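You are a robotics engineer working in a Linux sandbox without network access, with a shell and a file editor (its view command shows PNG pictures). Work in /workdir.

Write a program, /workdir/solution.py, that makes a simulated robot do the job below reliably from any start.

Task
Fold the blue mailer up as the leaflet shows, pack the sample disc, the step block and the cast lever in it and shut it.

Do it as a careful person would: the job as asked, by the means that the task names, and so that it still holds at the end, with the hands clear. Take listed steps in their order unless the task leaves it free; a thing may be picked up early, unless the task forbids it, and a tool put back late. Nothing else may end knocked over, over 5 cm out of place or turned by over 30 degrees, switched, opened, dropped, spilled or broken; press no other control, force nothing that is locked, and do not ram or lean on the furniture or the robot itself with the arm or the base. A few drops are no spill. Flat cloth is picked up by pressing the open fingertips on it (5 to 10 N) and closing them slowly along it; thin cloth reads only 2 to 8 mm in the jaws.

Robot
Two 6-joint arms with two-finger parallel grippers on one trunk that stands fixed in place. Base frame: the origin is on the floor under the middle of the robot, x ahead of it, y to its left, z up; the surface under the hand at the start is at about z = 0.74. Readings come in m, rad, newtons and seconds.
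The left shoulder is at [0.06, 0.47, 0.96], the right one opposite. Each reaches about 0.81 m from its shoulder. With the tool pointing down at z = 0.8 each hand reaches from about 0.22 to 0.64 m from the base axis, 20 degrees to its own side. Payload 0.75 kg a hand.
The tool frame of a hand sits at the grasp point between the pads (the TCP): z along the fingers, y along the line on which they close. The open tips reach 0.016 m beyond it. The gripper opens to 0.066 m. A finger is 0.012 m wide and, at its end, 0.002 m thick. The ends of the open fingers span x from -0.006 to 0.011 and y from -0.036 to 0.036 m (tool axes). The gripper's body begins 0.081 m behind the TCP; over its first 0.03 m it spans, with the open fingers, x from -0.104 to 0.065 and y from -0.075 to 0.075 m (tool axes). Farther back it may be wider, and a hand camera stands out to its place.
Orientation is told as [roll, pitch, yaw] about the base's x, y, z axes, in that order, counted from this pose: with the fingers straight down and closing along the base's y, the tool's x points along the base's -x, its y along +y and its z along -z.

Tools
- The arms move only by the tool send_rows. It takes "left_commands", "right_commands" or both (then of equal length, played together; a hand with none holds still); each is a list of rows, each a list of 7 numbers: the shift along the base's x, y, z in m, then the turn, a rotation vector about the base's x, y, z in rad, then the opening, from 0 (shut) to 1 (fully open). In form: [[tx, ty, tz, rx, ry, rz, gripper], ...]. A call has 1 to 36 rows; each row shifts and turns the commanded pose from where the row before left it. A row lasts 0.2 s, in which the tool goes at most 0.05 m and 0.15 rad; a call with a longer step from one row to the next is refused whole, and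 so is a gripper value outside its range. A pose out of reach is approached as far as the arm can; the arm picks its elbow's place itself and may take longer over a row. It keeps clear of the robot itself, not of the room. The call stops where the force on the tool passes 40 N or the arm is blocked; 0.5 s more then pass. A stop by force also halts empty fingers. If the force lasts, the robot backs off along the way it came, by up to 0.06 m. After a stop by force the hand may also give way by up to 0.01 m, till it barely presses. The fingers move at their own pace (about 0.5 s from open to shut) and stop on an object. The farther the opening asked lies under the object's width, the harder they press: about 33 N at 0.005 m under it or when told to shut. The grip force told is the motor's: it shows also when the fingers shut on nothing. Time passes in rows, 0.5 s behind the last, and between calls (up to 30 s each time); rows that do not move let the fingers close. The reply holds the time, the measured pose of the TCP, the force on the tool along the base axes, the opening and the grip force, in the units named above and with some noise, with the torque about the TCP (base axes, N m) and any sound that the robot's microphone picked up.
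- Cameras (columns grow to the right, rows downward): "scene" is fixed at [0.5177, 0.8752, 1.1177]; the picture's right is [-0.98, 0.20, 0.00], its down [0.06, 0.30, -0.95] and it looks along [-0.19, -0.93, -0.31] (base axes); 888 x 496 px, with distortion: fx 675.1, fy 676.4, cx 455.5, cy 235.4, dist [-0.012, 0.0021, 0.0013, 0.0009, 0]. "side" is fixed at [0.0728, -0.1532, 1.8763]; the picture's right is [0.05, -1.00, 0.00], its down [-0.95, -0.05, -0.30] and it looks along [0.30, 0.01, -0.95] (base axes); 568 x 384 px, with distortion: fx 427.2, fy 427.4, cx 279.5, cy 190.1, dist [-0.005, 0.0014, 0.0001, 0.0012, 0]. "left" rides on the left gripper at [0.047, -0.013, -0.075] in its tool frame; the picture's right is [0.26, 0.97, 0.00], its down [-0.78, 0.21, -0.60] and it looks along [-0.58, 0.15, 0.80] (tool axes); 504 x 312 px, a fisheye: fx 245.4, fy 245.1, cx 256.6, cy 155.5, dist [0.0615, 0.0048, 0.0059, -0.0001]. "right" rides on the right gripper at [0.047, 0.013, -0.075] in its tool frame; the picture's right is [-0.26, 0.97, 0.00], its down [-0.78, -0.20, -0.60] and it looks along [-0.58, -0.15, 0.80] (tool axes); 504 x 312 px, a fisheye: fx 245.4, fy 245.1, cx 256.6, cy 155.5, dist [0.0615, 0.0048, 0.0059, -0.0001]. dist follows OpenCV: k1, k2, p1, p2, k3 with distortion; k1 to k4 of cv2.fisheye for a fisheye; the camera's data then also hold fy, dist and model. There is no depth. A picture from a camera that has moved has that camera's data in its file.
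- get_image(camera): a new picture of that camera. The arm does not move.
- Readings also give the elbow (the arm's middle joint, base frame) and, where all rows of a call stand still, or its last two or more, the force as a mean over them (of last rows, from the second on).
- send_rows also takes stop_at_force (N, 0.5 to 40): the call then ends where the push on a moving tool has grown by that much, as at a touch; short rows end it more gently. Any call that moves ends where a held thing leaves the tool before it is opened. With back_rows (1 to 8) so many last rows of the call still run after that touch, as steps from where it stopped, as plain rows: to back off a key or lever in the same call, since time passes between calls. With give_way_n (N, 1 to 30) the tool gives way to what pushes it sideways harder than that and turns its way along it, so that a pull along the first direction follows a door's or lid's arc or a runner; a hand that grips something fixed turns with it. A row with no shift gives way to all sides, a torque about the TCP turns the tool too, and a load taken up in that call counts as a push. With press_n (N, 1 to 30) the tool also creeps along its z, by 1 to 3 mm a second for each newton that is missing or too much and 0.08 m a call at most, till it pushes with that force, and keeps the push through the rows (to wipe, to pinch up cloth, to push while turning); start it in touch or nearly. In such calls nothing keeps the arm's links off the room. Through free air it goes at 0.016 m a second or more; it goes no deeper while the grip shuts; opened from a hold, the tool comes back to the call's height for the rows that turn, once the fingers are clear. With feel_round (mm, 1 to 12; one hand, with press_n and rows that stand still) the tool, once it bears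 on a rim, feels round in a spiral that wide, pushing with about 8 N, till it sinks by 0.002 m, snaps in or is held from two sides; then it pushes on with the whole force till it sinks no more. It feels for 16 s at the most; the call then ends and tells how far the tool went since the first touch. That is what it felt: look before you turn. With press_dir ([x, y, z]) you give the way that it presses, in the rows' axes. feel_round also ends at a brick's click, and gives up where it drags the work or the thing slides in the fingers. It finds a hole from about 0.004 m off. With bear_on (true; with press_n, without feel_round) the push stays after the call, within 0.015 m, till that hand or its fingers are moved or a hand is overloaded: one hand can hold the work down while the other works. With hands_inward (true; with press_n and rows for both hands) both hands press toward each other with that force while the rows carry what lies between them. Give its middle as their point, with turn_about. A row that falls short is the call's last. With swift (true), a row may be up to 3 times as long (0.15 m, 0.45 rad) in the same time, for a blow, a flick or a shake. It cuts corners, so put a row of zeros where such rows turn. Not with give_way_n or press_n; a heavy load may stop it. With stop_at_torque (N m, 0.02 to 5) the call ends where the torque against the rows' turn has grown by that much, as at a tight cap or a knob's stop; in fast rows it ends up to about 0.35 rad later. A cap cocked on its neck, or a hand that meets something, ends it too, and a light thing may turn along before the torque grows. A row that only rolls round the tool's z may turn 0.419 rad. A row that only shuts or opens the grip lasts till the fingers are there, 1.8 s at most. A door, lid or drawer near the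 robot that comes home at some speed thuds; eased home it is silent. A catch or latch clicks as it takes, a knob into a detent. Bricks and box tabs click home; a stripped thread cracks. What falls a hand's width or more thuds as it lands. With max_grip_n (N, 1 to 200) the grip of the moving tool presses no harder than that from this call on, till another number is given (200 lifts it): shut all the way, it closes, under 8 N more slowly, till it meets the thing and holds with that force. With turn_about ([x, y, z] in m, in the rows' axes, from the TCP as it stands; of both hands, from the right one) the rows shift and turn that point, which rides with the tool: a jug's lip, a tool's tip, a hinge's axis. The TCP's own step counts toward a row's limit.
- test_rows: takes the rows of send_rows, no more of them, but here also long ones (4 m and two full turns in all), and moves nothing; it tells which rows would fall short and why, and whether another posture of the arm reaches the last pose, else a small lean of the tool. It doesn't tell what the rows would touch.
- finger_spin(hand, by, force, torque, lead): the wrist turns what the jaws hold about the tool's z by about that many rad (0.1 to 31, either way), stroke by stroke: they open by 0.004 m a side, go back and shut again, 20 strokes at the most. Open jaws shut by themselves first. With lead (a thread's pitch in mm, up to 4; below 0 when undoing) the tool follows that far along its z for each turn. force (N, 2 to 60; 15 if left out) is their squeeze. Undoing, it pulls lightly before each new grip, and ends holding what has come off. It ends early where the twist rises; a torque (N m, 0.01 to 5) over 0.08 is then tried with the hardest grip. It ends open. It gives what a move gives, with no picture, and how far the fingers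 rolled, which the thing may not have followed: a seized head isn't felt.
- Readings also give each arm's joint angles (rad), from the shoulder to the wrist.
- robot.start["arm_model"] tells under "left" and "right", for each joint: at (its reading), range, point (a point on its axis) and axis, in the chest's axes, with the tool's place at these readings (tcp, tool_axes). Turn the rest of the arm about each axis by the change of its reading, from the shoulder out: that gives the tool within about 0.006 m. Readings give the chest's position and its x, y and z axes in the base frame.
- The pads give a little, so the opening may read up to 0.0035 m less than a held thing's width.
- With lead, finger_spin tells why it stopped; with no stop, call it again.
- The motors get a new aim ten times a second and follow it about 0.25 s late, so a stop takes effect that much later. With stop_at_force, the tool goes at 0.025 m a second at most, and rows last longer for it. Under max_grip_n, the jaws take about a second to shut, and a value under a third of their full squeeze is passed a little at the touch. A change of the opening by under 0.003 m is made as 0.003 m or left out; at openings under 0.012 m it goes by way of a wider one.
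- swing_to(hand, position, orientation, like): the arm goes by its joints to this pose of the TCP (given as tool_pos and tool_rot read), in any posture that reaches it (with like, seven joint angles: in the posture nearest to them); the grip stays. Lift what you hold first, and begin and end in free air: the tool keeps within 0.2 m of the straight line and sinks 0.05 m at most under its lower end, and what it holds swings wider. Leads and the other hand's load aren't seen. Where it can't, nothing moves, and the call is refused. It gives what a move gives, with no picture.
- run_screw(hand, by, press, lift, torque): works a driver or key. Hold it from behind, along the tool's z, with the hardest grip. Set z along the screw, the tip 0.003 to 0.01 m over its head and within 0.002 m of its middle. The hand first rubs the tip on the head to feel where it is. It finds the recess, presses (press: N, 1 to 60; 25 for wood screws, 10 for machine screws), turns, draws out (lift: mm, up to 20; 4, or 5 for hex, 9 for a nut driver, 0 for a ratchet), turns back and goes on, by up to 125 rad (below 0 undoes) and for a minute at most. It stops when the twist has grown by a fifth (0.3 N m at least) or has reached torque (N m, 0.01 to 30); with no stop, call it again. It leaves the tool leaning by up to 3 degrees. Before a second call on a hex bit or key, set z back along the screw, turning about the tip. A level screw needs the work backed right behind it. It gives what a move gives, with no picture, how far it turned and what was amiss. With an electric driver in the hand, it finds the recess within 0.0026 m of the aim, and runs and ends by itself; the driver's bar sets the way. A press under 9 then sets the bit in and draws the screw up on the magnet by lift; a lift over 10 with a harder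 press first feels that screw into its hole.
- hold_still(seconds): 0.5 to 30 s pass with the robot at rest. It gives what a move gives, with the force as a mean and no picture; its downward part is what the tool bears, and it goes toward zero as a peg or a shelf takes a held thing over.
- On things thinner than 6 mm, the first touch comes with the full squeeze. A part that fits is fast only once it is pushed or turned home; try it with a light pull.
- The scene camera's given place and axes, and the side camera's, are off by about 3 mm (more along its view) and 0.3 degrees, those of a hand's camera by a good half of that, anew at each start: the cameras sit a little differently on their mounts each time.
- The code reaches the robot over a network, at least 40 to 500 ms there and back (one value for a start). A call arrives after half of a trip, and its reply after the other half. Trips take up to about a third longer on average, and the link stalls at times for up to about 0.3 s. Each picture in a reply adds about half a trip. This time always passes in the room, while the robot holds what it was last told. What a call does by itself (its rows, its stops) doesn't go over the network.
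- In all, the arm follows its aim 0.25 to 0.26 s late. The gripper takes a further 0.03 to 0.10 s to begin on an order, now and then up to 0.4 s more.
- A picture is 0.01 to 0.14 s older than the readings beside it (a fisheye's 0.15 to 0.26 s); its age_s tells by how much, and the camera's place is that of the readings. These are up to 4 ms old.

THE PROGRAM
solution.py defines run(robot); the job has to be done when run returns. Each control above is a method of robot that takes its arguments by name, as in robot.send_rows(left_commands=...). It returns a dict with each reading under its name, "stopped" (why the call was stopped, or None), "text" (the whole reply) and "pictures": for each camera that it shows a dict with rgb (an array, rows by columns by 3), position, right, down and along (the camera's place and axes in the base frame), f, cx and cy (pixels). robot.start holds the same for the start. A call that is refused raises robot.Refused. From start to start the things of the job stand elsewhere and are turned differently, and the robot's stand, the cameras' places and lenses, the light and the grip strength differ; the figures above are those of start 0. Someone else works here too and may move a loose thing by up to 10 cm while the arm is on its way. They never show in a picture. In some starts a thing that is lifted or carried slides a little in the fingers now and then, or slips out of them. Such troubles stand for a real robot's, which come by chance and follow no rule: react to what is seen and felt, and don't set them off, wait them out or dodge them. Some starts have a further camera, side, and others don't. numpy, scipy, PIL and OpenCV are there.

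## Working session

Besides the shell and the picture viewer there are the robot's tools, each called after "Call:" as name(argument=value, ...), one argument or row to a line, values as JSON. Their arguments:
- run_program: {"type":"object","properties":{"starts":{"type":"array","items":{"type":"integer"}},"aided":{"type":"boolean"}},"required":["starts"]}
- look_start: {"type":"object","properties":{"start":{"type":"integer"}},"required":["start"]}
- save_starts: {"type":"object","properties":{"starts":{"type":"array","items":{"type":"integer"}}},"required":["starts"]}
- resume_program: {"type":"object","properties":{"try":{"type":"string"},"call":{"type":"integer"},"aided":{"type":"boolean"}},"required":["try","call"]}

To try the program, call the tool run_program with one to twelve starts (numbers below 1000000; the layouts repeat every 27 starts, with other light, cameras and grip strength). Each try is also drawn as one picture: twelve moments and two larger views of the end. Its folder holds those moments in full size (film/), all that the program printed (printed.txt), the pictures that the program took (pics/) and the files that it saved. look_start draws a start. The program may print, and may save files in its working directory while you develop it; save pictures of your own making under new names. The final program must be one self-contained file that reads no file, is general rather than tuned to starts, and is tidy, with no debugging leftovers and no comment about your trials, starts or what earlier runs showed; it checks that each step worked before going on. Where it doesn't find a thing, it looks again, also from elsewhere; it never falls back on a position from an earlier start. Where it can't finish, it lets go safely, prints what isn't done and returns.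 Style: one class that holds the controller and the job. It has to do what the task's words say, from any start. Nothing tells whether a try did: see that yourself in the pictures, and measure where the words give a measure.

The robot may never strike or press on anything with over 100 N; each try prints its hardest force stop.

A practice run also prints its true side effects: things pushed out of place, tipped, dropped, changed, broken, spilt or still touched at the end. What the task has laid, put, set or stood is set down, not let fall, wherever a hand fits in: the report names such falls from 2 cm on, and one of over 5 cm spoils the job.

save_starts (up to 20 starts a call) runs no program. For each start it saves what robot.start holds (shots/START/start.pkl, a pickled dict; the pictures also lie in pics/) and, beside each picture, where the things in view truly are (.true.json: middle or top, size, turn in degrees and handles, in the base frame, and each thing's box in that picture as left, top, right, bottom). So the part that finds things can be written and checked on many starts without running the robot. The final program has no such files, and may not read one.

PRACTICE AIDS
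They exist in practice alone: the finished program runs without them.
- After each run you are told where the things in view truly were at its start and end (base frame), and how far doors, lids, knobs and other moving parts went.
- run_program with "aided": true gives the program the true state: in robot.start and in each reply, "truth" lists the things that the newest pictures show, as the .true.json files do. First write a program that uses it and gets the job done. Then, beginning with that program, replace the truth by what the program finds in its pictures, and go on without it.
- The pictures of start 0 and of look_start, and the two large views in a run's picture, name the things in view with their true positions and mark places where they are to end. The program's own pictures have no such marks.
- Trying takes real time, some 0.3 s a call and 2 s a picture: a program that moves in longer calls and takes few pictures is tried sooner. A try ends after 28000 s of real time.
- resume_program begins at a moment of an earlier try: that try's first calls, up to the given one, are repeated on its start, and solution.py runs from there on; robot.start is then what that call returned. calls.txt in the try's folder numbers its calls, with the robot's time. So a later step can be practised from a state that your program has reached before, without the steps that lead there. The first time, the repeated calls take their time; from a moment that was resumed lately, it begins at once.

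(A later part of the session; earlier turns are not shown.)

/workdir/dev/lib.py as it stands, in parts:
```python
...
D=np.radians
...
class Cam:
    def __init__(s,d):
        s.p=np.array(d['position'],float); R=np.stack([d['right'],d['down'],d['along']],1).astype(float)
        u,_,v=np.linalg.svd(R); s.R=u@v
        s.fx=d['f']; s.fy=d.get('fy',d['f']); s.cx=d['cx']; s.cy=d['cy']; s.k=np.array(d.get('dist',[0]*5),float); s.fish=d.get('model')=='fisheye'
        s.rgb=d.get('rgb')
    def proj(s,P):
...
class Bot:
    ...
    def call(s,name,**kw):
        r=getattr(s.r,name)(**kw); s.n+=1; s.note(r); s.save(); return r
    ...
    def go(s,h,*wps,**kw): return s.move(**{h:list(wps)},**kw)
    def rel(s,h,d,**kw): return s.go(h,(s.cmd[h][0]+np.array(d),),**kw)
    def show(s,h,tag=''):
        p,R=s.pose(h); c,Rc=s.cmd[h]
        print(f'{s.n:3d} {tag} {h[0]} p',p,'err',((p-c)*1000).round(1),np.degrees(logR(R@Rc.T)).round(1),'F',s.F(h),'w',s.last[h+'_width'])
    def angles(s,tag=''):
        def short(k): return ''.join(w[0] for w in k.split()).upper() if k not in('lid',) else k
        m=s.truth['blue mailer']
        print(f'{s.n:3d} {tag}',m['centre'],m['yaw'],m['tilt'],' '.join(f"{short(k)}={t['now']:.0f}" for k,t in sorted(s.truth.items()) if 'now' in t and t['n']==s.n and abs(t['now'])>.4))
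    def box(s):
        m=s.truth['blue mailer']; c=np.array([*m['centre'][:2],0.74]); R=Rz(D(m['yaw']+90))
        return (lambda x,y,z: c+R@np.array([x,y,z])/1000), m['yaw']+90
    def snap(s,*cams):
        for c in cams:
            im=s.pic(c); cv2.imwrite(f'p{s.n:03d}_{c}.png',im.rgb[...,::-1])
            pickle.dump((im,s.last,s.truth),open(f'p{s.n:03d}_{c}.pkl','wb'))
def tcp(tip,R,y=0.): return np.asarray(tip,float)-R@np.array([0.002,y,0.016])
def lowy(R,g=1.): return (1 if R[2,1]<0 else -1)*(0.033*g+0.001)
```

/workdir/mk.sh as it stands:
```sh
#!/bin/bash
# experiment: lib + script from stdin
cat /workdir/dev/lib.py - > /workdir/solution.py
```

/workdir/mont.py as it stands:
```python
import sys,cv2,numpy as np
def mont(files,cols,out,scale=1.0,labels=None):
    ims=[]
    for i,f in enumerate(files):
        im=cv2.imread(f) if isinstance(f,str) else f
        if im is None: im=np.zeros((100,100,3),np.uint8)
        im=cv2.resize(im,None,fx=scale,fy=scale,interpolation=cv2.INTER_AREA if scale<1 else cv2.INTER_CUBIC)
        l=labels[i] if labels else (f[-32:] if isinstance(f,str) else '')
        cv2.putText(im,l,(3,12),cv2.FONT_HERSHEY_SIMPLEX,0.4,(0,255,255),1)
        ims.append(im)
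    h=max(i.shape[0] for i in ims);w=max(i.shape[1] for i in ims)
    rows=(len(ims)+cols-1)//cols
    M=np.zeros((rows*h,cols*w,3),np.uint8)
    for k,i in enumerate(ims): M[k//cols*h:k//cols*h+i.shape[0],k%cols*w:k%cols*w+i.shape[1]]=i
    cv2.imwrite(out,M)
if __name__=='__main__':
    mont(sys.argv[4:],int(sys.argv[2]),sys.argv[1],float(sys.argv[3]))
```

Call:
run_program(
  starts=[20],
  aided=true,
)

```text
start 20: the program crashed; ended at 19 s after 19 calls; force stops 0; side effects: labbox is still touched; labbox left inner is still touched; picture: runs/005_start20/film.png
truly, at the start (base frame, m): blue mailer middle [0.325, 0.051, 0.741], turned -93.0 degrees; sample disc middle [0.596, 0.25, 0.748], turned -76.0 degrees; blue mailer inside top [0.329, 0.051, 0.743], turned -93.0 degrees; step block middle [0.46, 0.274, 0.748], turned 102.0 degrees; cast lever middle [0.391, -0.224, 0.748], turned -147.0 degrees; blue mailer left inner wall middle [0.335, 0.259, 0.741], turned to 0.0 degrees (shut 90.0, open 0.0); blue mailer left wall top middle [0.333, 0.221, 0.741], turned to 0.0 degrees (shut 90.0, open 0.0); blue mailer left back ear middle [0.425, 0.168, 0.741], turned to 0.0 degrees (shut 90.0, open 0.0); blue mailer left outer wall middle [0.331, 0.184, 0.741], turned to 0.0 degrees (shut 90.0, open 0.0); blue mailer left lid wing middle [0.521, 0.154, 0.741], turned to 0.0 degrees (shut 90.0, open 0.0); blue mailer right outer wall middle [0.318, -0.082, 0.741], turned to 0.0 degrees (shut 90.0, open 0.0); blue mailer right front ear middle [0.224, -0.067, 0.741], turned to -0.0 degrees (shut 90.0, open 0.0); blue mailer right wall top middle [0.316, -0.12, 0.741], turned to 0.0 degrees (shut 90.0, open 0.0); blue mailer right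 inner wall middle [0.314, -0.157, 0.741], turned to 0.0 degrees (shut 90.0, open 0.0); blue mailer left front ear middle [0.236, 0.178, 0.741], turned to -0.0 degrees (shut 90.0, open 0.0); blue mailer right back ear middle [0.413, -0.076, 0.741], turned to 0.0 degrees (shut 90.0, open 0.0)
truly, at the end (base frame, m): blue mailer middle [0.327, 0.055, 0.741], turned -93.0 degrees; sample disc middle [0.596, 0.25, 0.748], turned -76.0 degrees; blue mailer inside top [0.331, 0.054, 0.743], turned -93.0 degrees; step block middle [0.46, 0.274, 0.748], turned 102.0 degrees; cast lever middle [0.391, -0.224, 0.748], turned -147.0 degrees; blue mailer left inner wall middle [0.338, 0.262, 0.742], turned to -0.0 degrees (shut 90.0, open 0.0); blue mailer left wall top middle [0.336, 0.225, 0.742], turned to -0.0 degrees (shut 90.0, open 0.0); blue mailer front wall middle [0.231, 0.06, 0.742], turned to 0.0 degrees (shut 90.0, open 0.0); blue mailer back wall middle [0.423, 0.05, 0.741], turned to 0.0 degrees (shut 90.0, open 0.0); blue mailer right outer wall middle [0.32, -0.078, 0.742], turned to 0.0 degrees (shut 90.0, open 0.0); blue mailer left outer wall middle [0.334, 0.187, 0.741], turned to 0.0 degrees (shut 90.0, open 0.0); blue mailer right front ear middle [0.226, -0.063, 0.742], turned to 0.0 degrees (shut 90.0, open 0.0); blue mailer right back ear middle [0.415, -0.073, 0.742], turned to 0.0 degrees (shut 90.0, open 0.0); blue mailer right wall top middle [0.318, -0.116, 0.742], turned to -0.0 degrees (shut 90.0, open 0.0); blue mailer left front ear middle [0.239, 0.182, 0.742], turned to 0.0 degrees (shut 90.0, open 0.0); blue mailer left back ear middle [0.428, 0.172, 0.742], turned to 0.0 degrees (shut 90.0, open 0.0)
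truly, parts that move: blue mailer left inner wall turns from 90 (shut) to 0 (open) degrees: 0 at the start, 0 to 0 on the way, -0 at the end; blue mailer left wall top turns from 90 (shut) to 0 (open) degrees: 0 at the start, 0 to 0 on the way, -0 at the end; blue mailer left back ear turns from 90 (shut) to 0 (open) degrees: 0 at the start, 0 to 0 on the way, 0 at the end; blue mailer left outer wall turns from 90 (shut) to 0 (open) degrees: 0 at the start, 0 to 0 on the way, 0 at the end; blue mailer left lid wing turns from 90 (shut) to 0 (open) degrees: 0 at the start, 0 to 0 on the way, 0 at the end; blue mailer right outer wall turns from 90 (shut) to 0 (open) degrees: 0 at the start, 0 to 0 on the way, 0 at the end; blue mailer right front ear turns from 90 (shut) to 0 (open) degrees: -0 at the start, -0 to -0 on the way, 0 at the end; blue mailer right wall top turns from 90 (shut) to 0 (open) degrees: 0 at the start, 0 to 0 on the way, -0 at the end
] err [-2.6 -1.6  2.9] [0.4 0.7 0.5] F [0.4 0.4 1.2] w 0.0
   tip [0.3211 0.0296 0.7599]
  4  r p [0.3195 0.0263 0.7724] err [-2.4 -1.8  3.7] [0.4 0.7 0.5] F [-0.3 -0.6  2.1] w 0.0
   tip [0.3213 0.0294 0.7567]
  5  r p [0.3191 0.0266 0.7682] err [-2.8 -1.5  3.5] [0.4 0.7 0.5] F [-0.4  0.3  1.2] w 0.0
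   tip [0.3209 0.0297 0.7525]
  6  r p [0.3191 0.0265 0.7642] err [-2.8 -1.6  3.5] [0.4 0.7 0.7] F [-0.2 -0.8  2. ] w 0.0
   tip [0.3209 0.0296 0.7485]
  7  r p [0.3194 0.0271 0.7624] err [-2.5 -1.   5.7] [0.6 0.6 0.5] F [-0.7 -0.7  6.4] w 0.0
   tip [0.3213 0.0302 0.7467]
  8  r p [0.32   0.0277 0.7623] err [-1.9 -0.4  9.6] [0.9 0.6 0.5] F [-2.  -3.6  8.7] w 0.0
   tip [0.3219 0.0309 0.7466]
  9  r p [0.3205 0.0287 0.7623] err [-1.4  0.6 13.6] [1.2 0.3 0.6] F [-2.9 -6.1 14.2] w 0.0
   tip [0.3224 0.032  0.7466]
 10  r p [0.3209 0.0297 0.7623] err [-1.   1.6 17.6] [1.5 0.2 0.6] F [-2.9 -6.4 17.2] w 0.0
   tip [0.3229 0.0331 0.7467]
 12  l p [0.3367 0.2972 0.7969] err [-3.3 -1.   3.9] [-0.4  0.3  0.5] F [-1.2 -0.9  2.3] w 0.066
   tip [0.3348 0.3034 0.7598]
 13  l p [0.3368 0.2977 0.7933] err [-3.2 -0.5  4.3] [-0.4  0.3  0.5] F [-0.5  1.   1.9] w 0.066
   tip [0.3349 0.3039 0.7562]
 14  l p [0.3368 0.2975 0.7892] err [-3.2 -0.7  4.2] [-0.4  0.3  0.6] F [-1.2 -0.6  1.8] w 0.066
   tip [0.3349 0.3037 0.7521]
 15  l p [0.3374 0.2975 0.7856] err [-2.6 -0.7  4.6] [-0.4  0.3  0.7] F [-1.2  0.3  1.2] w 0.066
   tip [0.3355 0.3037 0.7485]
 16  l p [0.3376 0.2977 0.7817] err [-2.4 -0.5  4.7] [-0.4  0.3  0.7] F [-1.4  1.4  1.8] w 0.066
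   tip [0.3357 0.3039 0.7446]
 17  l p [0.3382 0.2977 0.778 ] err [-1.8 -0.5  5. ] [-0.4  0.3  0.7] F [-1.7  1.   1.9] w 0.0658
   tip [0.3363 0.3039 0.7409]
 18  l p [0.3386 0.2984 0.7763] err [-1.4  0.2  7.3] [-0.6  0.4  1. ] F [-3.4  2.3 11.5] w 0.0646
   tip [0.3366 0.3045 0.7392]
Traceback (most recent call last):
  File "solution.py", line 125, in run
    b.snap('side','scene','left','right'); b.angles()
    ~~~~~~^^^^^^^^^^^^^^^^^^^^^^^^^^^^^^^
  File "solution.py", line 112, in snap
    pickle.dump((im,s.last,s.truth),open(f'p{s.n:03d}_{c}.pkl','wb'))
    ~~~~~~~~~~~^^^^^^^^^^^^^^^^^^^^^^^^^^^^^^^^^^^^^^^^^^^^^^^^^^^^^^
_pickle.PicklingError: Can't pickle <class '<run_path>.Cam'>: import of module '<run_path>' failed
```

```bash
cd /workdir; python3 - <<'EOF'
s=open('dev/lib.py').read()
s=s.replace("pickle.dump((im,s.last,s.truth)","pickle.dump((im.d,s.last,s.truth)").replace("s.rgb=d.get('rgb')","s.rgb=d.get('rgb'); s.d=d")
open('dev/lib.py','w').write(s)
EOF
./mk.sh <<'EOF'
def run(robot):
    b=Bot(robot,('005_start20',17))
    P,yaw=b.box()
    b.rel('left',[0,0,-.002]); b.show('left')
    b.snap('side','scene','left','right'); b.angles()
    for i in range(6):
        b.rel('left',P(0,-4,0)-P(0,0,0)); b.show('left'); b.angles()
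    b.snap('scene','left')
    for i in range(8):
        b.rel('left',P(0,-1,4)-P(0,0,0)); b.show('left'); b.angles()
    b.snap('scene','left')
EOF
```

```text
(no output)
```

Call:
resume_program(
  try="005_start20",
  call=17,
  aided=true,
)

```text
start 20: the program ran to its end; ended at 34 s after 23 calls; force stops 0; side effects: labbox is still touched; labbox left inner is still touched; picture: runs/006_start20/film.png
truly, at the start (base frame, m): blue mailer middle [0.325, 0.051, 0.741], turned -93.0 degrees; sample disc middle [0.596, 0.25, 0.748], turned -76.0 degrees; blue mailer inside top [0.329, 0.051, 0.743], turned -93.0 degrees; step block middle [0.46, 0.274, 0.748], turned 102.0 degrees; cast lever middle [0.391, -0.224, 0.748], turned -147.0 degrees; blue mailer left inner wall middle [0.335, 0.259, 0.741], turned to 0.0 degrees (shut 90.0, open 0.0); blue mailer left wall top middle [0.333, 0.221, 0.741], turned to 0.0 degrees (shut 90.0, open 0.0); blue mailer left back ear middle [0.425, 0.168, 0.741], turned to 0.0 degrees (shut 90.0, open 0.0); blue mailer left outer wall middle [0.331, 0.184, 0.741], turned to 0.0 degrees (shut 90.0, open 0.0); blue mailer left lid wing middle [0.521, 0.154, 0.741], turned to 0.0 degrees (shut 90.0, open 0.0); blue mailer right outer wall middle [0.318, -0.082, 0.741], turned to 0.0 degrees (shut 90.0, open 0.0); blue mailer right front ear middle [0.224, -0.067, 0.741], turned to -0.0 degrees (shut 90.0, open 0.0); blue mailer right wall top middle [0.316, -0.12, 0.741], turned to 0.0 degrees (shut 90.0, open 0.0); blue mailer right inner wall middle [0.314, -0.157, 0.741], turned to 0.0 degrees (shut 90.0, open 0.0); blue mailer left front ear middle [0.236, 0.178, 0.741], turned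 to -0.0 degrees (shut 90.0, open 0.0); blue mailer right back ear middle [0.413, -0.076, 0.741], turned to 0.0 degrees (shut 90.0, open 0.0)
truly, at the end (base frame, m): blue mailer middle [0.332, 0.05, 0.741], turned -94.0 degrees; sample disc middle [0.596, 0.25, 0.748], turned -76.0 degrees; blue mailer inside top [0.336, 0.05, 0.743], turned -94.0 degrees; step block middle [0.46, 0.274, 0.748], turned 102.0 degrees; cast lever middle [0.391, -0.224, 0.748], turned -147.0 degrees; blue mailer left inner wall middle [0.347, 0.256, 0.753], turned to 10.1 degrees (shut 90.0, open 0.0); blue mailer left wall top middle [0.345, 0.221, 0.742], turned to 8.4 degrees (shut 90.0, open 0.0); blue mailer front wall middle [0.236, 0.058, 0.742], turned to 0.1 degrees (shut 90.0, open 0.0); blue mailer back wall middle [0.428, 0.043, 0.741], turned to 0.0 degrees (shut 90.0, open 0.0); blue mailer right outer wall middle [0.322, -0.082, 0.742], turned to 0.5 degrees (shut 90.0, open 0.0); blue mailer left outer wall middle [0.342, 0.183, 0.741], turned to -0.0 degrees (shut 90.0, open 0.0); blue mailer right front ear middle [0.228, -0.064, 0.742], turned to 0.0 degrees (shut 90.0, open 0.0); blue mailer right back ear middle [0.417, -0.079, 0.742], turned to 0.0 degrees (shut 90.0, open 0.0); blue mailer right wall top middle [0.319, -0.12, 0.742], turned to -0.0 degrees (shut 90.0, open 0.0); blue mailer left front ear middle [0.247, 0.18, 0.742], turned to 0.0 degrees (shut 90.0, open 0.0); blue mailer left back ear middle [0.435, 0.165, 0.742], turned to 0.0 degrees (shut 90.0, open 0.0)
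truly, parts that move: blue mailer left inner wall turns from 90 (shut) to 0 (open) degrees: 0 at the start, 0 to 10.1 on the way, 10.1 at the end; blue mailer left wall top turns from 90 (shut) to 0 (open) degrees: 0 at the start, -0.1 to 8.4 on the way, 8.4 at the end; blue mailer left back ear turns from 90 (shut) to 0 (open) degrees: 0 at the start, 0 to 0 on the way, 0 at the end; blue mailer left outer wall turns from 90 (shut) to 0 (open) degrees: 0 at the start, 0 to 0.1 on the way, -0 at the end; blue mailer left lid wing turns from 90 (shut) to 0 (open) degrees: 0 at the start, 0 to 0 on the way, 0 at the end; blue mailer right outer wall turns from 90 (shut) to 0 (open) degrees: 0 at the start, 0 to 0.5 on the way, 0.5 at the end; blue mailer right front ear turns from 90 (shut) to 0 (open) degrees: -0 at the start, -0 to -0 on the way, 0 at the end; blue mailer right wall top turns from 90 (shut) to 0 (open) degrees: 0 at the start, 0 to 0 on the way, -0 at the end
 18  l p [0.3381 0.2979 0.7767] err [-1.9 -0.3  5.7] [-0.4  0.2  0.7] F [-3.3  1.4  5.2] w 0.0656
 22  [0.327, 0.055, 0.741] -93.0 0 
 23  l p [0.3389 0.2975 0.7768] err [-0.8  3.3  5.8] [-0.5  0.5  1.1] F [-3.2  5.5  7.2] w 0.0656
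 23  [0.327, 0.055, 0.741] -93.0 0 
 24  l p [0.3398 0.2975 0.7767] err [0.3 7.3 5.7] [-0.5  1.   1.7] F [-5.3 10.1 10.8] w 0.0654
 24  [0.327, 0.055, 0.741] -93.0 0 
 25  l p [0.3404 0.2971 0.7767] err [ 1.1 10.9  5.7] [-0.4  1.4  2.3] F [-8.6 15.  15.4] w 0.065
 25  [0.327, 0.055, 0.741] -93.0 0 
 26  l p [0.3412 0.2969 0.7766] err [ 2.1 14.7  5.6] [-0.4  1.6  2.8] F [-10.1  20.7  18.8] w 0.0648
 26  [0.327, 0.055, 0.741] -93.0 0 
 27  l p [0.3418 0.2967 0.7766] err [ 2.9 18.5  5.6] [-0.4  1.9  3.4] F [-10.8  23.2  21.5] w 0.0648
 27  [0.328, 0.054, 0.741] -93.0 0 
 28  l p [0.3427 0.2962 0.7765] err [ 4.  22.   5.5] [-0.3  2.   3.9] F [-12.3  28.   25.5] w 0.0646
 28  [0.328, 0.054, 0.741] -93.0 0 
 31  l p [0.3438 0.295  0.7768] err [ 5.2 21.8  1.8] [0.  2.  4.2] F [-7.5 23.5 16.1] w 0.0656
 31  [0.329, 0.053, 0.741] -93.0 0 
 32  l p [0.345  0.2941 0.7773] err [ 6.4 21.9 -1.7] [0.5 1.7 4.3] F [-1.4 17.9  3.4] w 0.066
 32  [0.329, 0.052, 0.741] -94.0 0 
 33  l p [0.3455 0.2935 0.7778] err [ 7.  22.3 -5.2] [0.8 1.4 4.2] F [-0.2 17.4 -1.6] w 0.066
 33  [0.33, 0.052, 0.741] -94.0 0 
 34  l p [0.3481 0.2928 0.7827] err [ 9.6 22.6 -4.3] [0.8 0.9 4.4] F [ 0.4 16.8 -2.5] w 0.066
 34  [0.331, 0.051, 0.741] -94.0 0 LIW=2 LWT=2
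 35  l p [0.3492 0.2915 0.7864] err [10.8 22.3 -4.6] [0.7 0.7 4.5] F [ 0.2 16.2 -1.2] w 0.066
 35  [0.331, 0.051, 0.741] -94.0 0 LIW=4 LWT=3 ROW=0
 36  l p [0.3493 0.2907 0.7914] err [10.9 22.5 -3.6] [0.8 0.6 4.5] F [ 1.  16.5  0.4] w 0.066
 36  [0.332, 0.051, 0.741] -94.0 0 LIW=6 LWT=5 ROW=0
 37  l p [0.3495 0.2894 0.7963] err [11.2 22.2 -2.7] [0.8 0.5 4.5] F [ 0.  17.   1.7] w 0.066
 37  [0.332, 0.051, 0.741] -94.0 0 LIW=8 LWT=7 ROW=0
 38  l p [0.3495 0.2882 0.8001] err [11.2 22.  -2.9] [0.8 0.5 4.4] F [ 0.2 16.7  2.1] w 0.066
 38  [0.332, 0.05, 0.741] -94.0 0 LIW=10 LWT=8 ROW=0
```

```bash
cd /workdir; R=runs/006_start20; ls $R; python3 mont.py v/a.png 3 1 $R/p0{21,30,40}_left.png $R/p022_right.png; python3 - <<'EOF'
import cv2,numpy as np
a=cv2.imread('v/a.png'); b=cv2.imread('runs/006_start20/p039_scene.png')[140:452,200:888]; a[312:624,504:504+688]=b; cv2.imwrite('v/a.png',a)
EOF
```

```text
calls.txt
film
film.png
p019_side.pkl
p019_side.png
p020_scene.pkl
p020_scene.png
p021_left.pkl
p021_left.png
p022_right.pkl
p022_right.png
p029_scene.pkl
p029_scene.png
p030_left.pkl
p030_left.png
p039_scene.pkl
p039_scene.png
p040_left.pkl
p040_left.png
pics
printed.txt
solution.py
state.pkl
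```

View /workdir/v/a.png

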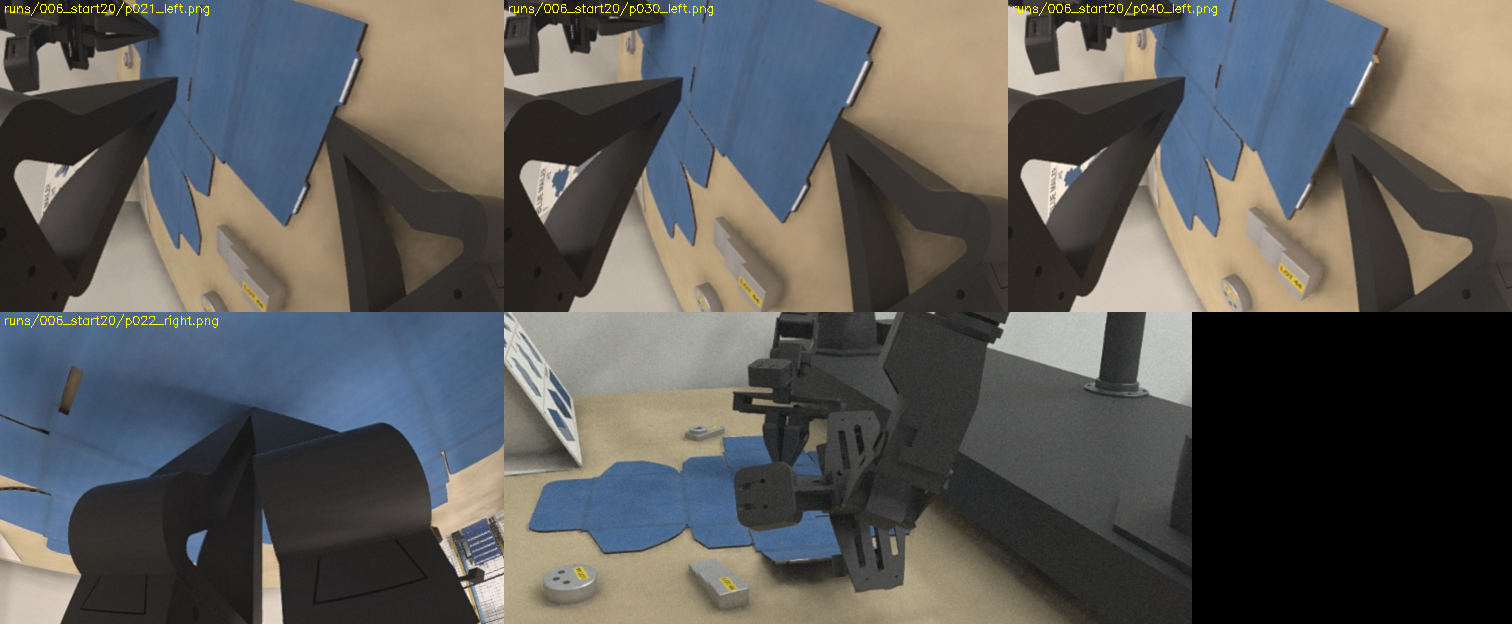

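```bash
cd /workdir; ./mk.sh <<'EOF'
def run(robot):
    b=Bot(robot,('006_start20',38))
    P,yaw=b.box()
    Rl=b.cmd['left'][1]; y=lowy(Rl)
    def T(yy,z,**k): b.go('left',(tcp(P(0,yy,z),Rl,y),Rl),v=.1,**k); b.show('left'); b.angles()
    T(222,36);T(212,50);T(200,60)
    b.snap('left')
    T(250,60); b.call('hold_still',seconds=2); b.angles('rest'); b.snap('left')
    T(260,8); T(215,8); b.snap('left')
    T(190,20); T(170,40); T(150,60); b.snap('left');
    T(230,20); b.call('hold_still',seconds=2); b.angles('rest'); b.snap('left','side')
EOF
```

```text
(no output)
```

Call:
resume_program(
  try="006_start20",
  call=38,
  aided=true,
)

```text
start 20: the program ran to its end; ended at 53 s after 18 calls; force stops 0; side effects: labbox is still touched; picture: runs/007_start20/film.png
truly, at the start (base frame, m): blue mailer middle [0.325, 0.051, 0.741], turned -93.0 degrees; sample disc middle [0.596, 0.25, 0.748], turned -76.0 degrees; blue mailer inside top [0.329, 0.051, 0.743], turned -93.0 degrees; step block middle [0.46, 0.274, 0.748], turned 102.0 degrees; cast lever middle [0.391, -0.224, 0.748], turned -147.0 degrees; blue mailer left inner wall middle [0.335, 0.259, 0.741], turned to 0.0 degrees (shut 90.0, open 0.0); blue mailer left wall top middle [0.333, 0.221, 0.741], turned to 0.0 degrees (shut 90.0, open 0.0); blue mailer left back ear middle [0.425, 0.168, 0.741], turned to 0.0 degrees (shut 90.0, open 0.0); blue mailer left outer wall middle [0.331, 0.184, 0.741], turned to 0.0 degrees (shut 90.0, open 0.0); blue mailer left lid wing middle [0.521, 0.154, 0.741], turned to 0.0 degrees (shut 90.0, open 0.0); blue mailer right outer wall middle [0.318, -0.082, 0.741], turned to 0.0 degrees (shut 90.0, open 0.0); blue mailer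 right front ear middle [0.224, -0.067, 0.741], turned to -0.0 degrees (shut 90.0, open 0.0); blue mailer right wall top middle [0.316, -0.12, 0.741], turned to 0.0 degrees (shut 90.0, open 0.0); blue mailer right inner wall middle [0.314, -0.157, 0.741], turned to 0.0 degrees (shut 90.0, open 0.0); blue mailer left front ear middle [0.236, 0.178, 0.741], turned to -0.0 degrees (shut 90.0, open 0.0); blue mailer right back ear middle [0.413, -0.076, 0.741], turned to 0.0 degrees (shut 90.0, open 0.0)
truly, at the end (base frame, m): blue mailer middle [0.334, 0.05, 0.741], turned -95.0 degrees; sample disc middle [0.596, 0.25, 0.748], turned -76.0 degrees; blue mailer inside top [0.338, 0.05, 0.743], turned -95.0 degrees; step block middle [0.46, 0.274, 0.748], turned 102.0 degrees; cast lever middle [0.391, -0.224, 0.748], turned -147.0 degrees; blue mailer left inner wall middle [0.351, 0.243, 0.791], turned to 26.1 degrees (shut 90.0, open 0.0); blue mailer left wall top middle [0.349, 0.216, 0.765], turned to 1.3 degrees (shut 90.0, open 0.0); blue mailer left outer wall middle [0.345, 0.181, 0.753], turned to 19.0 degrees (shut 90.0, open 0.0); blue mailer front wall middle [0.238, 0.059, 0.742], turned to 0.2 degrees (shut 90.0, open 0.0); blue mailer back wall middle [0.429, 0.041, 0.741], turned to 0.0 degrees (shut 90.0, open 0.0); blue mailer right outer wall middle [0.322, -0.082, 0.742], turned to 0.6 degrees (shut 90.0, open 0.0); blue mailer right front ear middle [0.228, -0.064, 0.742], turned to 0.0 degrees (shut 90.0, open 0.0); blue mailer right back ear middle [0.417, -0.081, 0.742], turned to 0.0 degrees (shut 90.0, open 0.0); blue mailer left front ear middle [0.25, 0.181, 0.742], turned to 0.0 degrees (shut 90.0, open 0.0); blue mailer right wall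 top middle [0.318, -0.12, 0.742], turned to -0.0 degrees (shut 90.0, open 0.0); blue mailer left back ear middle [0.439, 0.164, 0.742], turned to 0.0 degrees (shut 90.0, open 0.0)
truly, parts that move: blue mailer left inner wall turns from 90 (shut) to 0 (open) degrees: 0 at the start, 0 to 56.8 on the way, 26.1 at the end; blue mailer left wall top turns from 90 (shut) to 0 (open) degrees: 0 at the start, -0.1 to 12.3 on the way, 1.3 at the end; blue mailer left back ear turns from 90 (shut) to 0 (open) degrees: 0 at the start, 0 to 0.1 on the way, 0 at the end; blue mailer left outer wall turns from 90 (shut) to 0 (open) degrees: 0 at the start, -0.1 to 46.1 on the way, 19 at the end; blue mailer left lid wing turns from 90 (shut) to 0 (open) degrees: 0 at the start, 0 to 0 on the way, 0 at the end; blue mailer right outer wall turns from 90 (shut) to 0 (open) degrees: 0 at the start, 0 to 0.7 on the way, 0.6 at the end; blue mailer right front ear turns from 90 (shut) to 0 (open) degrees: -0 at the start, -0 to -0 on the way, 0 at the end; blue mailer right wall top turns from 90 (shut) to 0 (open) degrees: 0 at the start, 0 to 0 on the way, -0 at the end
 39  l p [0.3526 0.2832 0.8086] err [ 3.5 18.2 -4.4] [0.7 1.3 3.6] F [-3.1 13.4  1.8] w 0.066
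 39  [0.333, 0.049, 0.741] -95.0 0 LIW=14 LWT=12 ROW=1
 40  l p [0.3536 0.2717 0.8255] err [ 5.1 16.7 -1.5] [0.4 1.1 3.5] F [-1.6 12.2  6.8] w 0.066
 40  [0.333, 0.049, 0.741] -95.0 0 LIW=30 LWT=12 ROW=1
 41  l p [0.3517 0.2536 0.8396] err [ 4.1 10.6  2.6] [-0.4  0.6  2.6] F [-0.8  8.3  7.9] w 0.0652
 41  [0.333, 0.049, 0.741] -95.0 0 LIW=56 LWT=7 ROW=1
 43  l p [0.3524 0.2918 0.8386] err [ 1.3 -1.1  1.6] [-0.1  0.1  1.1] F [1.  0.2 0.4] w 0.066
 43  [0.333, 0.049, 0.741] -95.0 0 LIW=25 ROW=1
 44 rest [0.333, 0.049, 0.741] -95.0 0 LIW=25 ROW=1
 46  l p [0.3489 0.3009 0.7893] err [-2.9 -2.   4.3] [-0.4  0.3  0.5] F [-1.3  0.   1.5] w 0.066
 46  [0.333, 0.05, 0.741] -95.0 0 LIW=25 ROW=1
 47  l p [0.3456 0.2586 0.7894] err [-3.1  0.6  4.4] [-0.3  0.2  0.5] F [-1.2  0.3  1.3] w 0.066
 47  [0.333, 0.05, 0.741] -95.0 0 LIW=25 ROW=1
 49  l p [0.3426 0.2373 0.7941] err [-4.3  4.3 -2.9] [0.2 1.4 0.9] F [ 0.5  2.  -3.2] w 0.066
 49  [0.333, 0.05, 0.741] -95.0 0 LIW=29 LOW=6 LWT=3 ROW=1
 50  l p [0.344  0.2219 0.8112] err [-1.5  8.8 -5.8] [0.6 1.4 1.7] F [ 0.1  5.4 -2.7] w 0.066
 50  [0.334, 0.05, 0.741] -95.0 0 LIW=32 LOW=23 LWT=5 ROW=1
 51  l p [0.3429 0.2013 0.8328] err [-1.2  8.2 -4.2] [0.3 1.7 1.9] F [-2.6  7.   2.4] w 0.066
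 51  [0.334, 0.05, 0.741] -95.0 0 LIW=26 LOW=46 LWT=2 ROW=1
 53  l p [0.3521 0.2721 0.8024] err [ 2.4 -0.8  5.4] [-0.1 -0.4  1. ] F [-0.9 -0.9  0.9] w 0.066
 53  [0.334, 0.05, 0.741] -95.0 0 LIW=26 LOW=19 LWT=1 ROW=1
 54 rest [0.334, 0.05, 0.741] -95.0 0 LIW=26 LOW=19 LWT=1 ROW=1
```

```bash
cd /workdir; ./mk.sh <<'EOF'
def run(robot):
    b=Bot(robot,('007_start20',56))
    P,yaw=b.box()
    Rl=b.cmd['left'][1]; y=lowy(Rl); Rr=b.cmd['right'][1]
    b.go('right',(tcp(P(0,-25,30),Rr),),(tcp(P(0,-85,30),Rr),),(tcp(P(0,-85,-4),Rr),),v=.08)
    def T(*pts,**k): b.go('left',*[(tcp(P(0,yy,z),Rl,y),Rl,0) for yy,z in pts],v=.1,**k); b.show('left'); b.angles()
    b.go('left',(tcp(P(0,260,25),Rl,y),Rl)); y=0; T((260,25)); T((200,25),(150,35))
    def arc(a,r=52): return (98+r*np.cos(D(a)),1+r*np.sin(D(a)))
    for a in (75,90,105,120,135,150,165):
        T(*[arc(x) for x in np.arange(max(45,a-60),a+1,15)]); T(arc(a-30,56),arc(max(a-60,35),60)); b.snap('side')
    b.call('hold_still',seconds=20); b.angles('rest')
EOF
```

```text
(no output)
```

Call:
resume_program(
  try="007_start20",
  call=56,
  aided=true,
)

```text
start 20: the program ran to its end; ended at 105 s after 26 calls; force stops 1, the hardest at 40 N; side effects: labbox left side is still touched; picture: runs/008_start20/film.png
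truly, at the start (base frame, m): blue mailer middle [0.325, 0.051, 0.741], turned -93.0 degrees; sample disc middle [0.596, 0.25, 0.748], turned -76.0 degrees; blue mailer inside top [0.329, 0.051, 0.743], turned -93.0 degrees; step block middle [0.46, 0.274, 0.748], turned 102.0 degrees; cast lever middle [0.391, -0.224, 0.748], turned -147.0 degrees; blue mailer left inner wall middle [0.335, 0.259, 0.741], turned to 0.0 degrees (shut 90.0, open 0.0); blue mailer left wall top middle [0.333, 0.221, 0.741], turned to 0.0 degrees (shut 90.0, open 0.0); blue mailer left back ear middle [0.425, 0.168, 0.741], turned to 0.0 degrees (shut 90.0, open 0.0); blue mailer left outer wall middle [0.331, 0.184, 0.741], turned to 0.0 degrees (shut 90.0, open 0.0); blue mailer left lid wing middle [0.521, 0.154, 0.741], turned to 0.0 degrees (shut 90.0, open 0.0); blue mailer right outer wall middle [0.318, -0.082, 0.741], turned to 0.0 degrees (shut 90.0, open 0.0); blue mailer right front ear middle [0.224, -0.067, 0.741], turned to -0.0 degrees (shut 90.0, open 0.0); blue mailer right wall top middle [0.316, -0.12, 0.741], turned to 0.0 degrees (shut 90.0, open 0.0); blue mailer right inner wall middle [0.314, -0.157, 0.741], turned to 0.0 degrees (shut 90.0, open 0.0); blue mailer left front ear middle [0.236, 0.178, 0.741], turned to -0.0 degrees (shut 90.0, open 0.0); blue mailer right back ear middle [0.413, -0.076, 0.741], turned to 0.0 degrees (shut 90.0, open 0.0)
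truly, at the end (base frame, m): blue mailer middle [0.342, 0.03, 0.741], turned -94.0 degrees; sample disc middle [0.596, 0.25, 0.748], turned -76.0 degrees; blue mailer inside top [0.346, 0.03, 0.743], turned -94.0 degrees; step block middle [0.46, 0.274, 0.748], turned 102.0 degrees; cast lever middle [0.391, -0.224, 0.748], turned -147.0 degrees; blue mailer left wall top middle [0.349, 0.122, 0.814], turned to 0.6 degrees (shut 90.0, open 0.0); blue mailer left outer wall middle [0.35, 0.125, 0.776], turned to 95.0 degrees (shut 90.0, open 0.0); blue mailer left inner wall middle [0.348, 0.105, 0.847], turned to 24.1 degrees (shut 90.0, open 0.0); blue mailer right outer wall middle [0.332, -0.102, 0.742], turned to 0.1 degrees (shut 90.0, open 0.0); blue mailer right wall top middle [0.329, -0.14, 0.742], turned to -0.1 degrees (shut 90.0, open 0.0); blue mailer left front ear middle [0.257, 0.16, 0.742], turned to 0.3 degrees (shut 90.0, open 0.0); blue mailer right front ear middle [0.238, -0.085, 0.742], turned to 0.8 degrees (shut 90.0, open 0.0); blue mailer right back ear middle [0.427, -0.099, 0.742], turned to 0.8 degrees (shut 90.0, open 0.0); blue mailer front wall middle [0.247, 0.038, 0.742], turned to 0.0 degrees (shut 90.0, open 0.0); blue mailer back wall middle [0.438, 0.023, 0.741], turned to -0.0 degrees (shut 90.0, open 0.0); blue mailer left back ear middle [0.446, 0.145, 0.742], turned to 1.1 degrees (shut 90.0, open 0.0)
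truly, parts that move: blue mailer left inner wall turns from 90 (shut) to 0 (open) degrees: 0 at the start, 0 to 56.8 on the way, 24.1 at the end; blue mailer left wall top turns from 90 (shut) to 0 (open) degrees: 0 at the start, -0.1 to 12.3 on the way, 0.6 at the end; blue mailer left back ear turns from 90 (shut) to 0 (open) degrees: 0 at the start, 0 to 1.2 on the way, 1.1 at the end; blue mailer left outer wall turns from 90 (shut) to 0 (open) degrees: 0 at the start, -0.1 to 142.2 on the way, 95 at the end; blue mailer left lid wing turns from 90 (shut) to 0 (open) degrees: 0 at the start, 0 to 0 on the way, 0 at the end; blue mailer right outer wall turns from 90 (shut) to 0 (open) degrees: 0 at the start, 0 to 1.4 on the way, 0.1 at the end; blue mailer right front ear turns from 90 (shut) to 0 (open) degrees: -0 at the start, -0 to 1.2 on the way, 0.8 at the end; blue mailer right wall top turns from 90 (shut) to 0 (open) degrees: 0 at the start, -0.1 to 0 on the way, -0.1 at the end
0 0 LIW=24 LOW=73 LWT=1
 62  l p [0.3514 0.2085 0.7895] err [ 1.9 -1.1  4.9] [ 0.1 -0.3  1.1] F [-0.2 -1.2  1.5] w 0.0
 62  [0.332, 0.048, 0.742] -95.0 0 LIW=24 LOW=48 LWT=1 RBE=1 RFE=1 ROW=1
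 64  l p [0.3414 0.1683 0.7956] err [-3.8  7.7 -6.6] [0.9 1.5 1.2] F [ 0.3  2.5 -2.8] w 0.0
 64  [0.332, 0.048, 0.743] -95.0 1 LIW=24 LOW=89 LWT=1 RBE=1 RFE=1 ROW=1
 65  l p [0.3515 0.2094 0.7903] err [ 2.  -0.2  5.7] [-0.  -0.3  1.1] F [ 1.4 -0.4  0.7] w 0.0
 65  [0.333, 0.048, 0.741] -95.0 0 LIW=24 LOW=47 LWT=1 RBE=1 RFE=1 ROW=0
 67  l p [0.3413 0.151  0.7992] err [-2.8  3.8 -1.2] [0.5 0.6 0.7] F [-1.7  3.9  0.6] w 0.0
 67  [0.333, 0.048, 0.743] -95.0 1 LIW=24 LOW=110 LWT=1 RBE=1 RFE=1 ROW=1
 68  l p [0.3518 0.2016 0.7965] err [ 2.9 -1.3  3.9] [ 0.1 -0.1  1.1] F [ 1.1 -0.5  0.5] w 0.0
 68  [0.333, 0.048, 0.741] -95.0 0 LIW=24 LOW=55 LWT=1 RBE=1 RFE=1 ROW=0
 70  l p [0.3414 0.14   0.7974] err [-1.6  5.3  2.2] [0.3 0.3 0.9] F [-0.9  2.9  0.8] w 0.0
 70  [0.333, 0.048, 0.742] -95.0 0 LIW=24 LOW=121 LWT=1 RBE=1 RFE=1 ROW=1
 71  l p [0.3462 0.1913 0.7997] err [-1.6  0.8 -2.4] [0.6 0.9 1.1] F [ 1.9 -1.1 -2.3] w 0.0
 71  [0.333, 0.048, 0.741] -95.0 0 LIW=24 LOW=65 LWT=1 RBE=1 RFE=1 ROW=1
 73  l p [0.3402 0.1293 0.7899] err [-1.8  5.3  3. ] [0.3 0.4 1.1] F [-2.1  3.3  2.5] w 0.0
 73  [0.333, 0.048, 0.741] -95.0 0 LIW=24 LOW=136 LWT=1 RBE=1 RFE=1 ROW=1
 74  l p [0.346  0.1768 0.8042] err [-0.6  0.7 -3.9] [0.7 0.9 1.2] F [ 2.6 -1.2 -2.7] w 0.0
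 74  [0.333, 0.048, 0.741] -95.0 0 LIW=24 LOW=81 LWT=1 RBE=1 RFE=1 ROW=1
 76  l p [0.3434 0.123  0.7849] err [2.1 7.3 8.7] [-0.3 -0.1  1.1] F [-6.8 12.  16.3] w 0.0
 76  [0.335, 0.046, 0.741] -95.0 0 LIW=24 LOW=142 LWT=1 RBE=1 RFE=1
 77  l p [0.3447 0.1623 0.8075] err [-0.5  1.7 -2.7] [0.7 0.7 1. ] F [ 2.6 -0.2 -2.6] w 0.0
 77  [0.335, 0.046, 0.741] -95.0 0 LIW=24 LOW=94 LWT=1 RBE=1 RFE=1
   # 79 ['stops so far: 1, the hardest at 40 N', 'stopped in row 5 (left hand): the force on the tool passed its limit at 40 N (the readings are from after the stop); the commanded pose is now the measured one']
 79  l p [0.3489 0.1167 0.7856] err [0. 0. 0.] [0. 0. 0.] F [-2.7  5.7  7.4] w 0.0
 79  [0.342, 0.039, 0.741] -96.0 0 LBE=1 LIW=24 LOW=141 LWT=1 RBE=1 RFE=1
   # 80 ['stops so far: 1, the hardest at 40 N']
 80  l p [0.3444 0.1462 0.8014] err [ 0.5  1.1 -6.7] [0.6 0.3 0.2] F [ 2.4 -0.8 -2.7] w 0.0
 80  [0.342, 0.039, 0.742] -96.0 0 LBE=1 LIW=24 LOW=105 LWT=1 RBE=1 RFE=1
 82 rest [0.342, 0.03, 0.741] -94.0 0 LBE=1 LIW=24 LOW=95 LWT=1 RBE=1 RFE=1
```

```bash
cd /workdir; ./mk.sh <<'EOF'
def run(robot):
    b=Bot(robot,('007_start20',56))
    P,yaw=b.box()
    Rl=b.cmd['left'][1]; y=lowy(Rl); Rr=b.cmd['right'][1]
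    b.go('right',(tcp(P(0,-25,30),Rr),),(tcp(P(0,-85,30),Rr),),(tcp(P(0,-85,-6),Rr),),v=.08)
    def T(*pts,**k): b.go('left',*[(tcp(P(0,yy,z),Rl,y),Rl,0) for yy,z in pts],v=.15,**k)
    b.go('left',(tcp(P(0,260,25),Rl,y),Rl)); y=0; T((260,25)); T((200,22))
    def arc(a,r=52): return (98+r*np.cos(D(a)),1+r*np.sin(D(a)))
    for a in (60,75,90,105,120,135,145):
        T((150,25),*[arc(x) for x in list(np.arange(45,a,15))+[a]]); b.angles('max'); b.show('left')
        if a==145: b.snap('side','scene')
        T(*[arc(x) for x in np.arange(a,44,-15)],(150,25),(200,22)); b.angles('rest')
    b.call('hold_still',seconds=20); b.angles('rest')
    T((150,25),*[arc(x) for x in list(np.arange(45,a,15))+[a]]); b.angles('max'); b.call('hold_still',seconds=20);  b.angles('max')
    T(*[arc(x) for x in np.arange(a,44,-15)],(150,25),(200,22)); b.angles('rest')
    for i in range(3):
        T((150,25),*[arc(x) for x in list(np.arange(45,a,15))+[a]]); b.angles('max')
        T(*[arc(x) for x in np.arange(a,44,-15)],(150,25),(200,22)); b.angles('rest')
EOF
```

```text
(no output)
```

Call:
resume_program(
  try="007_start20",
  call=56,
  aided=true,
)

```text
start 20: the program ran to its end; ended at 155 s after 30 calls; force stops 1, the hardest at 40 N; side effects: none; picture: runs/009_start20/film.png
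truly, at the start (base frame, m): blue mailer middle [0.325, 0.051, 0.741], turned -93.0 degrees; sample disc middle [0.596, 0.25, 0.748], turned -76.0 degrees; blue mailer inside top [0.329, 0.051, 0.743], turned -93.0 degrees; step block middle [0.46, 0.274, 0.748], turned 102.0 degrees; cast lever middle [0.391, -0.224, 0.748], turned -147.0 degrees; blue mailer left inner wall middle [0.335, 0.259, 0.741], turned to 0.0 degrees (shut 90.0, open 0.0); blue mailer left wall top middle [0.333, 0.221, 0.741], turned to 0.0 degrees (shut 90.0, open 0.0); blue mailer left back ear middle [0.425, 0.168, 0.741], turned to 0.0 degrees (shut 90.0, open 0.0); blue mailer left outer wall middle [0.331, 0.184, 0.741], turned to 0.0 degrees (shut 90.0, open 0.0); blue mailer left lid wing middle [0.521, 0.154, 0.741], turned to 0.0 degrees (shut 90.0, open 0.0); blue mailer right outer wall middle [0.318, -0.082, 0.741], turned to 0.0 degrees (shut 90.0, open 0.0); blue mailer right front ear middle [0.224, -0.067, 0.741], turned to -0.0 degrees (shut 90.0, open 0.0); blue mailer right wall top middle [0.316, -0.12, 0.741], turned to 0.0 degrees (shut 90.0, open 0.0); blue mailer right inner wall middle [0.314, -0.157, 0.741], turned to 0.0 degrees (shut 90.0, open 0.0); blue mailer left front ear middle [0.236, 0.178, 0.741], turned to -0.0 degrees (shut 90.0, open 0.0); blue mailer right back ear middle [0.413, -0.076, 0.741], turned to 0.0 degrees (shut 90.0, open 0.0)
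truly, at the end (base frame, m): blue mailer middle [0.343, 0.023, 0.741], turned -96.0 degrees; sample disc middle [0.596, 0.25, 0.748], turned -76.0 degrees; blue mailer inside top [0.347, 0.022, 0.743], turned -96.0 degrees; step block middle [0.46, 0.274, 0.748], turned 102.0 degrees; cast lever middle [0.392, -0.227, 0.748], turned -143.0 degrees; blue mailer right outer wall middle [0.33, -0.11, 0.742], turned to 0.0 degrees (shut 90.0, open 0.0); blue mailer right front ear middle [0.236, -0.09, 0.742], turned to 0.9 degrees (shut 90.0, open 0.0); blue mailer right wall top middle [0.326, -0.147, 0.742], turned to -0.0 degrees (shut 90.0, open 0.0); blue mailer front wall middle [0.247, 0.032, 0.742], turned to 0.0 degrees (shut 90.0, open 0.0); blue mailer right back ear middle [0.425, -0.108, 0.742], turned to 0.9 degrees (shut 90.0, open 0.0); blue mailer back wall middle [0.438, 0.013, 0.741], turned to -0.0 degrees (shut 90.0, open 0.0); blue mailer left outer wall middle [0.353, 0.125, 0.776], turned to 82.5 degrees (shut 90.0, open 0.0); blue mailer left wall top middle [0.353, 0.13, 0.813], turned to 0.5 degrees (shut 90.0, open 0.0); blue mailer left front ear middle [0.26, 0.154, 0.742], turned to 0.0 degrees (shut 90.0, open 0.0); blue mailer right inner wall middle [0.322, -0.184, 0.742], turned to -0.0 degrees (shut 90.0, open 0.0); blue mailer left inner wall middle [0.352, 0.12, 0.849], turned to 24.2 degrees (shut 90.0, open 0.0)
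truly, parts that move: blue mailer left inner wall turns from 90 (shut) to 0 (open) degrees: 0 at the start, 0 to 26.1 on the way, 24.2 at the end; blue mailer left wall top turns from 90 (shut) to 0 (open) degrees: 0 at the start, 0 to 1.4 on the way, 0.5 at the end; blue mailer left back ear turns from 90 (shut) to 0 (open) degrees: 0 at the start, 0 to 0.2 on the way, 0.2 at the end; blue mailer left outer wall turns from 90 (shut) to 0 (open) degrees: 0 at the start, 0 to 141.8 on the way, 82.5 at the end; blue mailer left lid wing turns from 90 (shut) to 0 (open) degrees: 0 at the start, 0 to 0 on the way, 0 at the end; blue mailer right outer wall turns from 90 (shut) to 0 (open) degrees: 0 at the start, 0 to 1.3 on the way, 0 at the end; blue mailer right front ear turns from 90 (shut) to 0 (open) degrees: -0 at the start, -0 to 1 on the way, 0.9 at the end; blue mailer right wall top turns from 90 (shut) to 0 (open) degrees: 0 at the start, -0.1 to 0 on the way, -0 at the end
BE=1 RFE=1 ROW=1
 65 max [0.333, 0.048, 0.743] -95.0 1 LIW=24 LOW=91 LWT=1 RBE=1 RFE=1 ROW=1
 65  l p [0.3426 0.1669 0.7953] err [-2.6  6.3 -6.9] [1.  1.5 1.2] F [ 0.1  3.5 -2.7] w 0.0
 66 rest [0.334, 0.049, 0.741] -95.0 0 LIW=24 LOW=43 LWT=1 RBE=1 RFE=1 ROW=1
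 67 max [0.334, 0.049, 0.743] -95.0 1 LIW=24 LOW=108 LWT=1 RBE=1 RFE=1 ROW=1
 67  l p [0.3411 0.1537 0.7986] err [-3.   6.5 -1.8] [0.7 0.8 0.8] F [-2.1  2.5  0.7] w 0.0
 68 rest [0.334, 0.049, 0.741] -95.0 0 LIW=24 LOW=52 LWT=1 RBE=1 RFE=1 ROW=1
 69 max [0.334, 0.049, 0.741] -95.0 0 LIW=24 LOW=124 LWT=1 RBE=1 RFE=1 ROW=1
 69  l p [0.3415 0.1379 0.7973] err [-1.5  3.2  2.1] [0.3 0.3 0.7] F [-2.3  3.2  2.2] w 0.0
 70 rest [0.334, 0.049, 0.741] -95.0 0 LIW=24 LOW=61 LWT=1 RBE=1 RFE=1 ROW=1
 71 max [0.334, 0.049, 0.741] -95.0 0 LIW=24 LOW=138 LWT=1 RBE=1 RFE=1 ROW=1
 71  l p [0.3411 0.1277 0.7892] err [-0.9  3.7  2.3] [0.3 0.4 1. ] F [-1.8  3.7  2. ] w 0.0
 72 rest [0.334, 0.049, 0.741] -95.0 0 LIW=24 LOW=69 LWT=1 RBE=1 RFE=1 ROW=1
 73 max [0.335, 0.048, 0.741] -96.0 0 LIW=24 LOW=142 LWT=1 RBE=1 RFE=1
 73  l p [0.3414 0.1251 0.7858] err [-0.1  6.9  5.8] [0.1 0.2 0.8] F [-6.3 10.9 12.9] w 0.0
 76 rest [0.335, 0.048, 0.741] -96.0 0 LIW=24 LOW=77 LWT=1 RBE=1 RFE=1
 77 rest [0.336, 0.049, 0.741] -96.0 0 LIW=24 LOW=77 LWT=1 RBE=1 RFE=1
   # 78 ['stops so far: 1, the hardest at 40 N', 'stopped in row 10 (right hand): the force on the tool passed its limit at 40 N (the readings are from after the stop); the commanded pose is now the measured one']
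 78 max [0.337, 0.047, 0.741] -96.0 0 LIW=24 LOW=140 LWT=1 RBE=1 RFE=1
 79 max [0.337, 0.047, 0.741] -96.0 0 LIW=24 LOW=140 LWT=1 RBE=1 RFE=1
   # 80 ['stops so far: 1, the hardest at 40 N']
 80 rest [0.338, 0.046, 0.741] -96.0 0 LIW=24 LOW=82 LWT=1 RBE=1 RFE=1
   # 81 ['stops so far: 1, the hardest at 40 N']
 81 max [0.339, 0.038, 0.741] -96.0 0 LIW=24 LOW=140 LWT=1 RBE=1 RFE=1
   # 82 ['stops so far: 1, the hardest at 40 N']
 82 rest [0.339, 0.038, 0.741] -96.0 0 LIW=24 LOW=82 LWT=0 RBE=1 RFE=1
   # 83 ['stops so far: 1, the hardest at 40 N']
 83 max [0.341, 0.03, 0.741] -95.0 0 LIW=24 LOW=134 LWT=0 RBE=1 RFE=1
   # 84 ['stops so far: 1, the hardest at 40 N']
 84 rest [0.342, 0.029, 0.742] -95.0 0 LIW=24 LOW=82 LWT=0 RBE=1 RFE=1
   # 85 ['stops so far: 1, the hardest at 40 N']
 85 max [0.342, 0.023, 0.741] -96.0 0 LIW=24 LOW=130 LWT=0 RBE=1 RFE=1
   # 86 ['stops so far: 1, the hardest at 40 N']
 86 rest [0.343, 0.023, 0.741] -96.0 0 LIW=24 LOW=82 LWT=0 RBE=1 RFE=1
```

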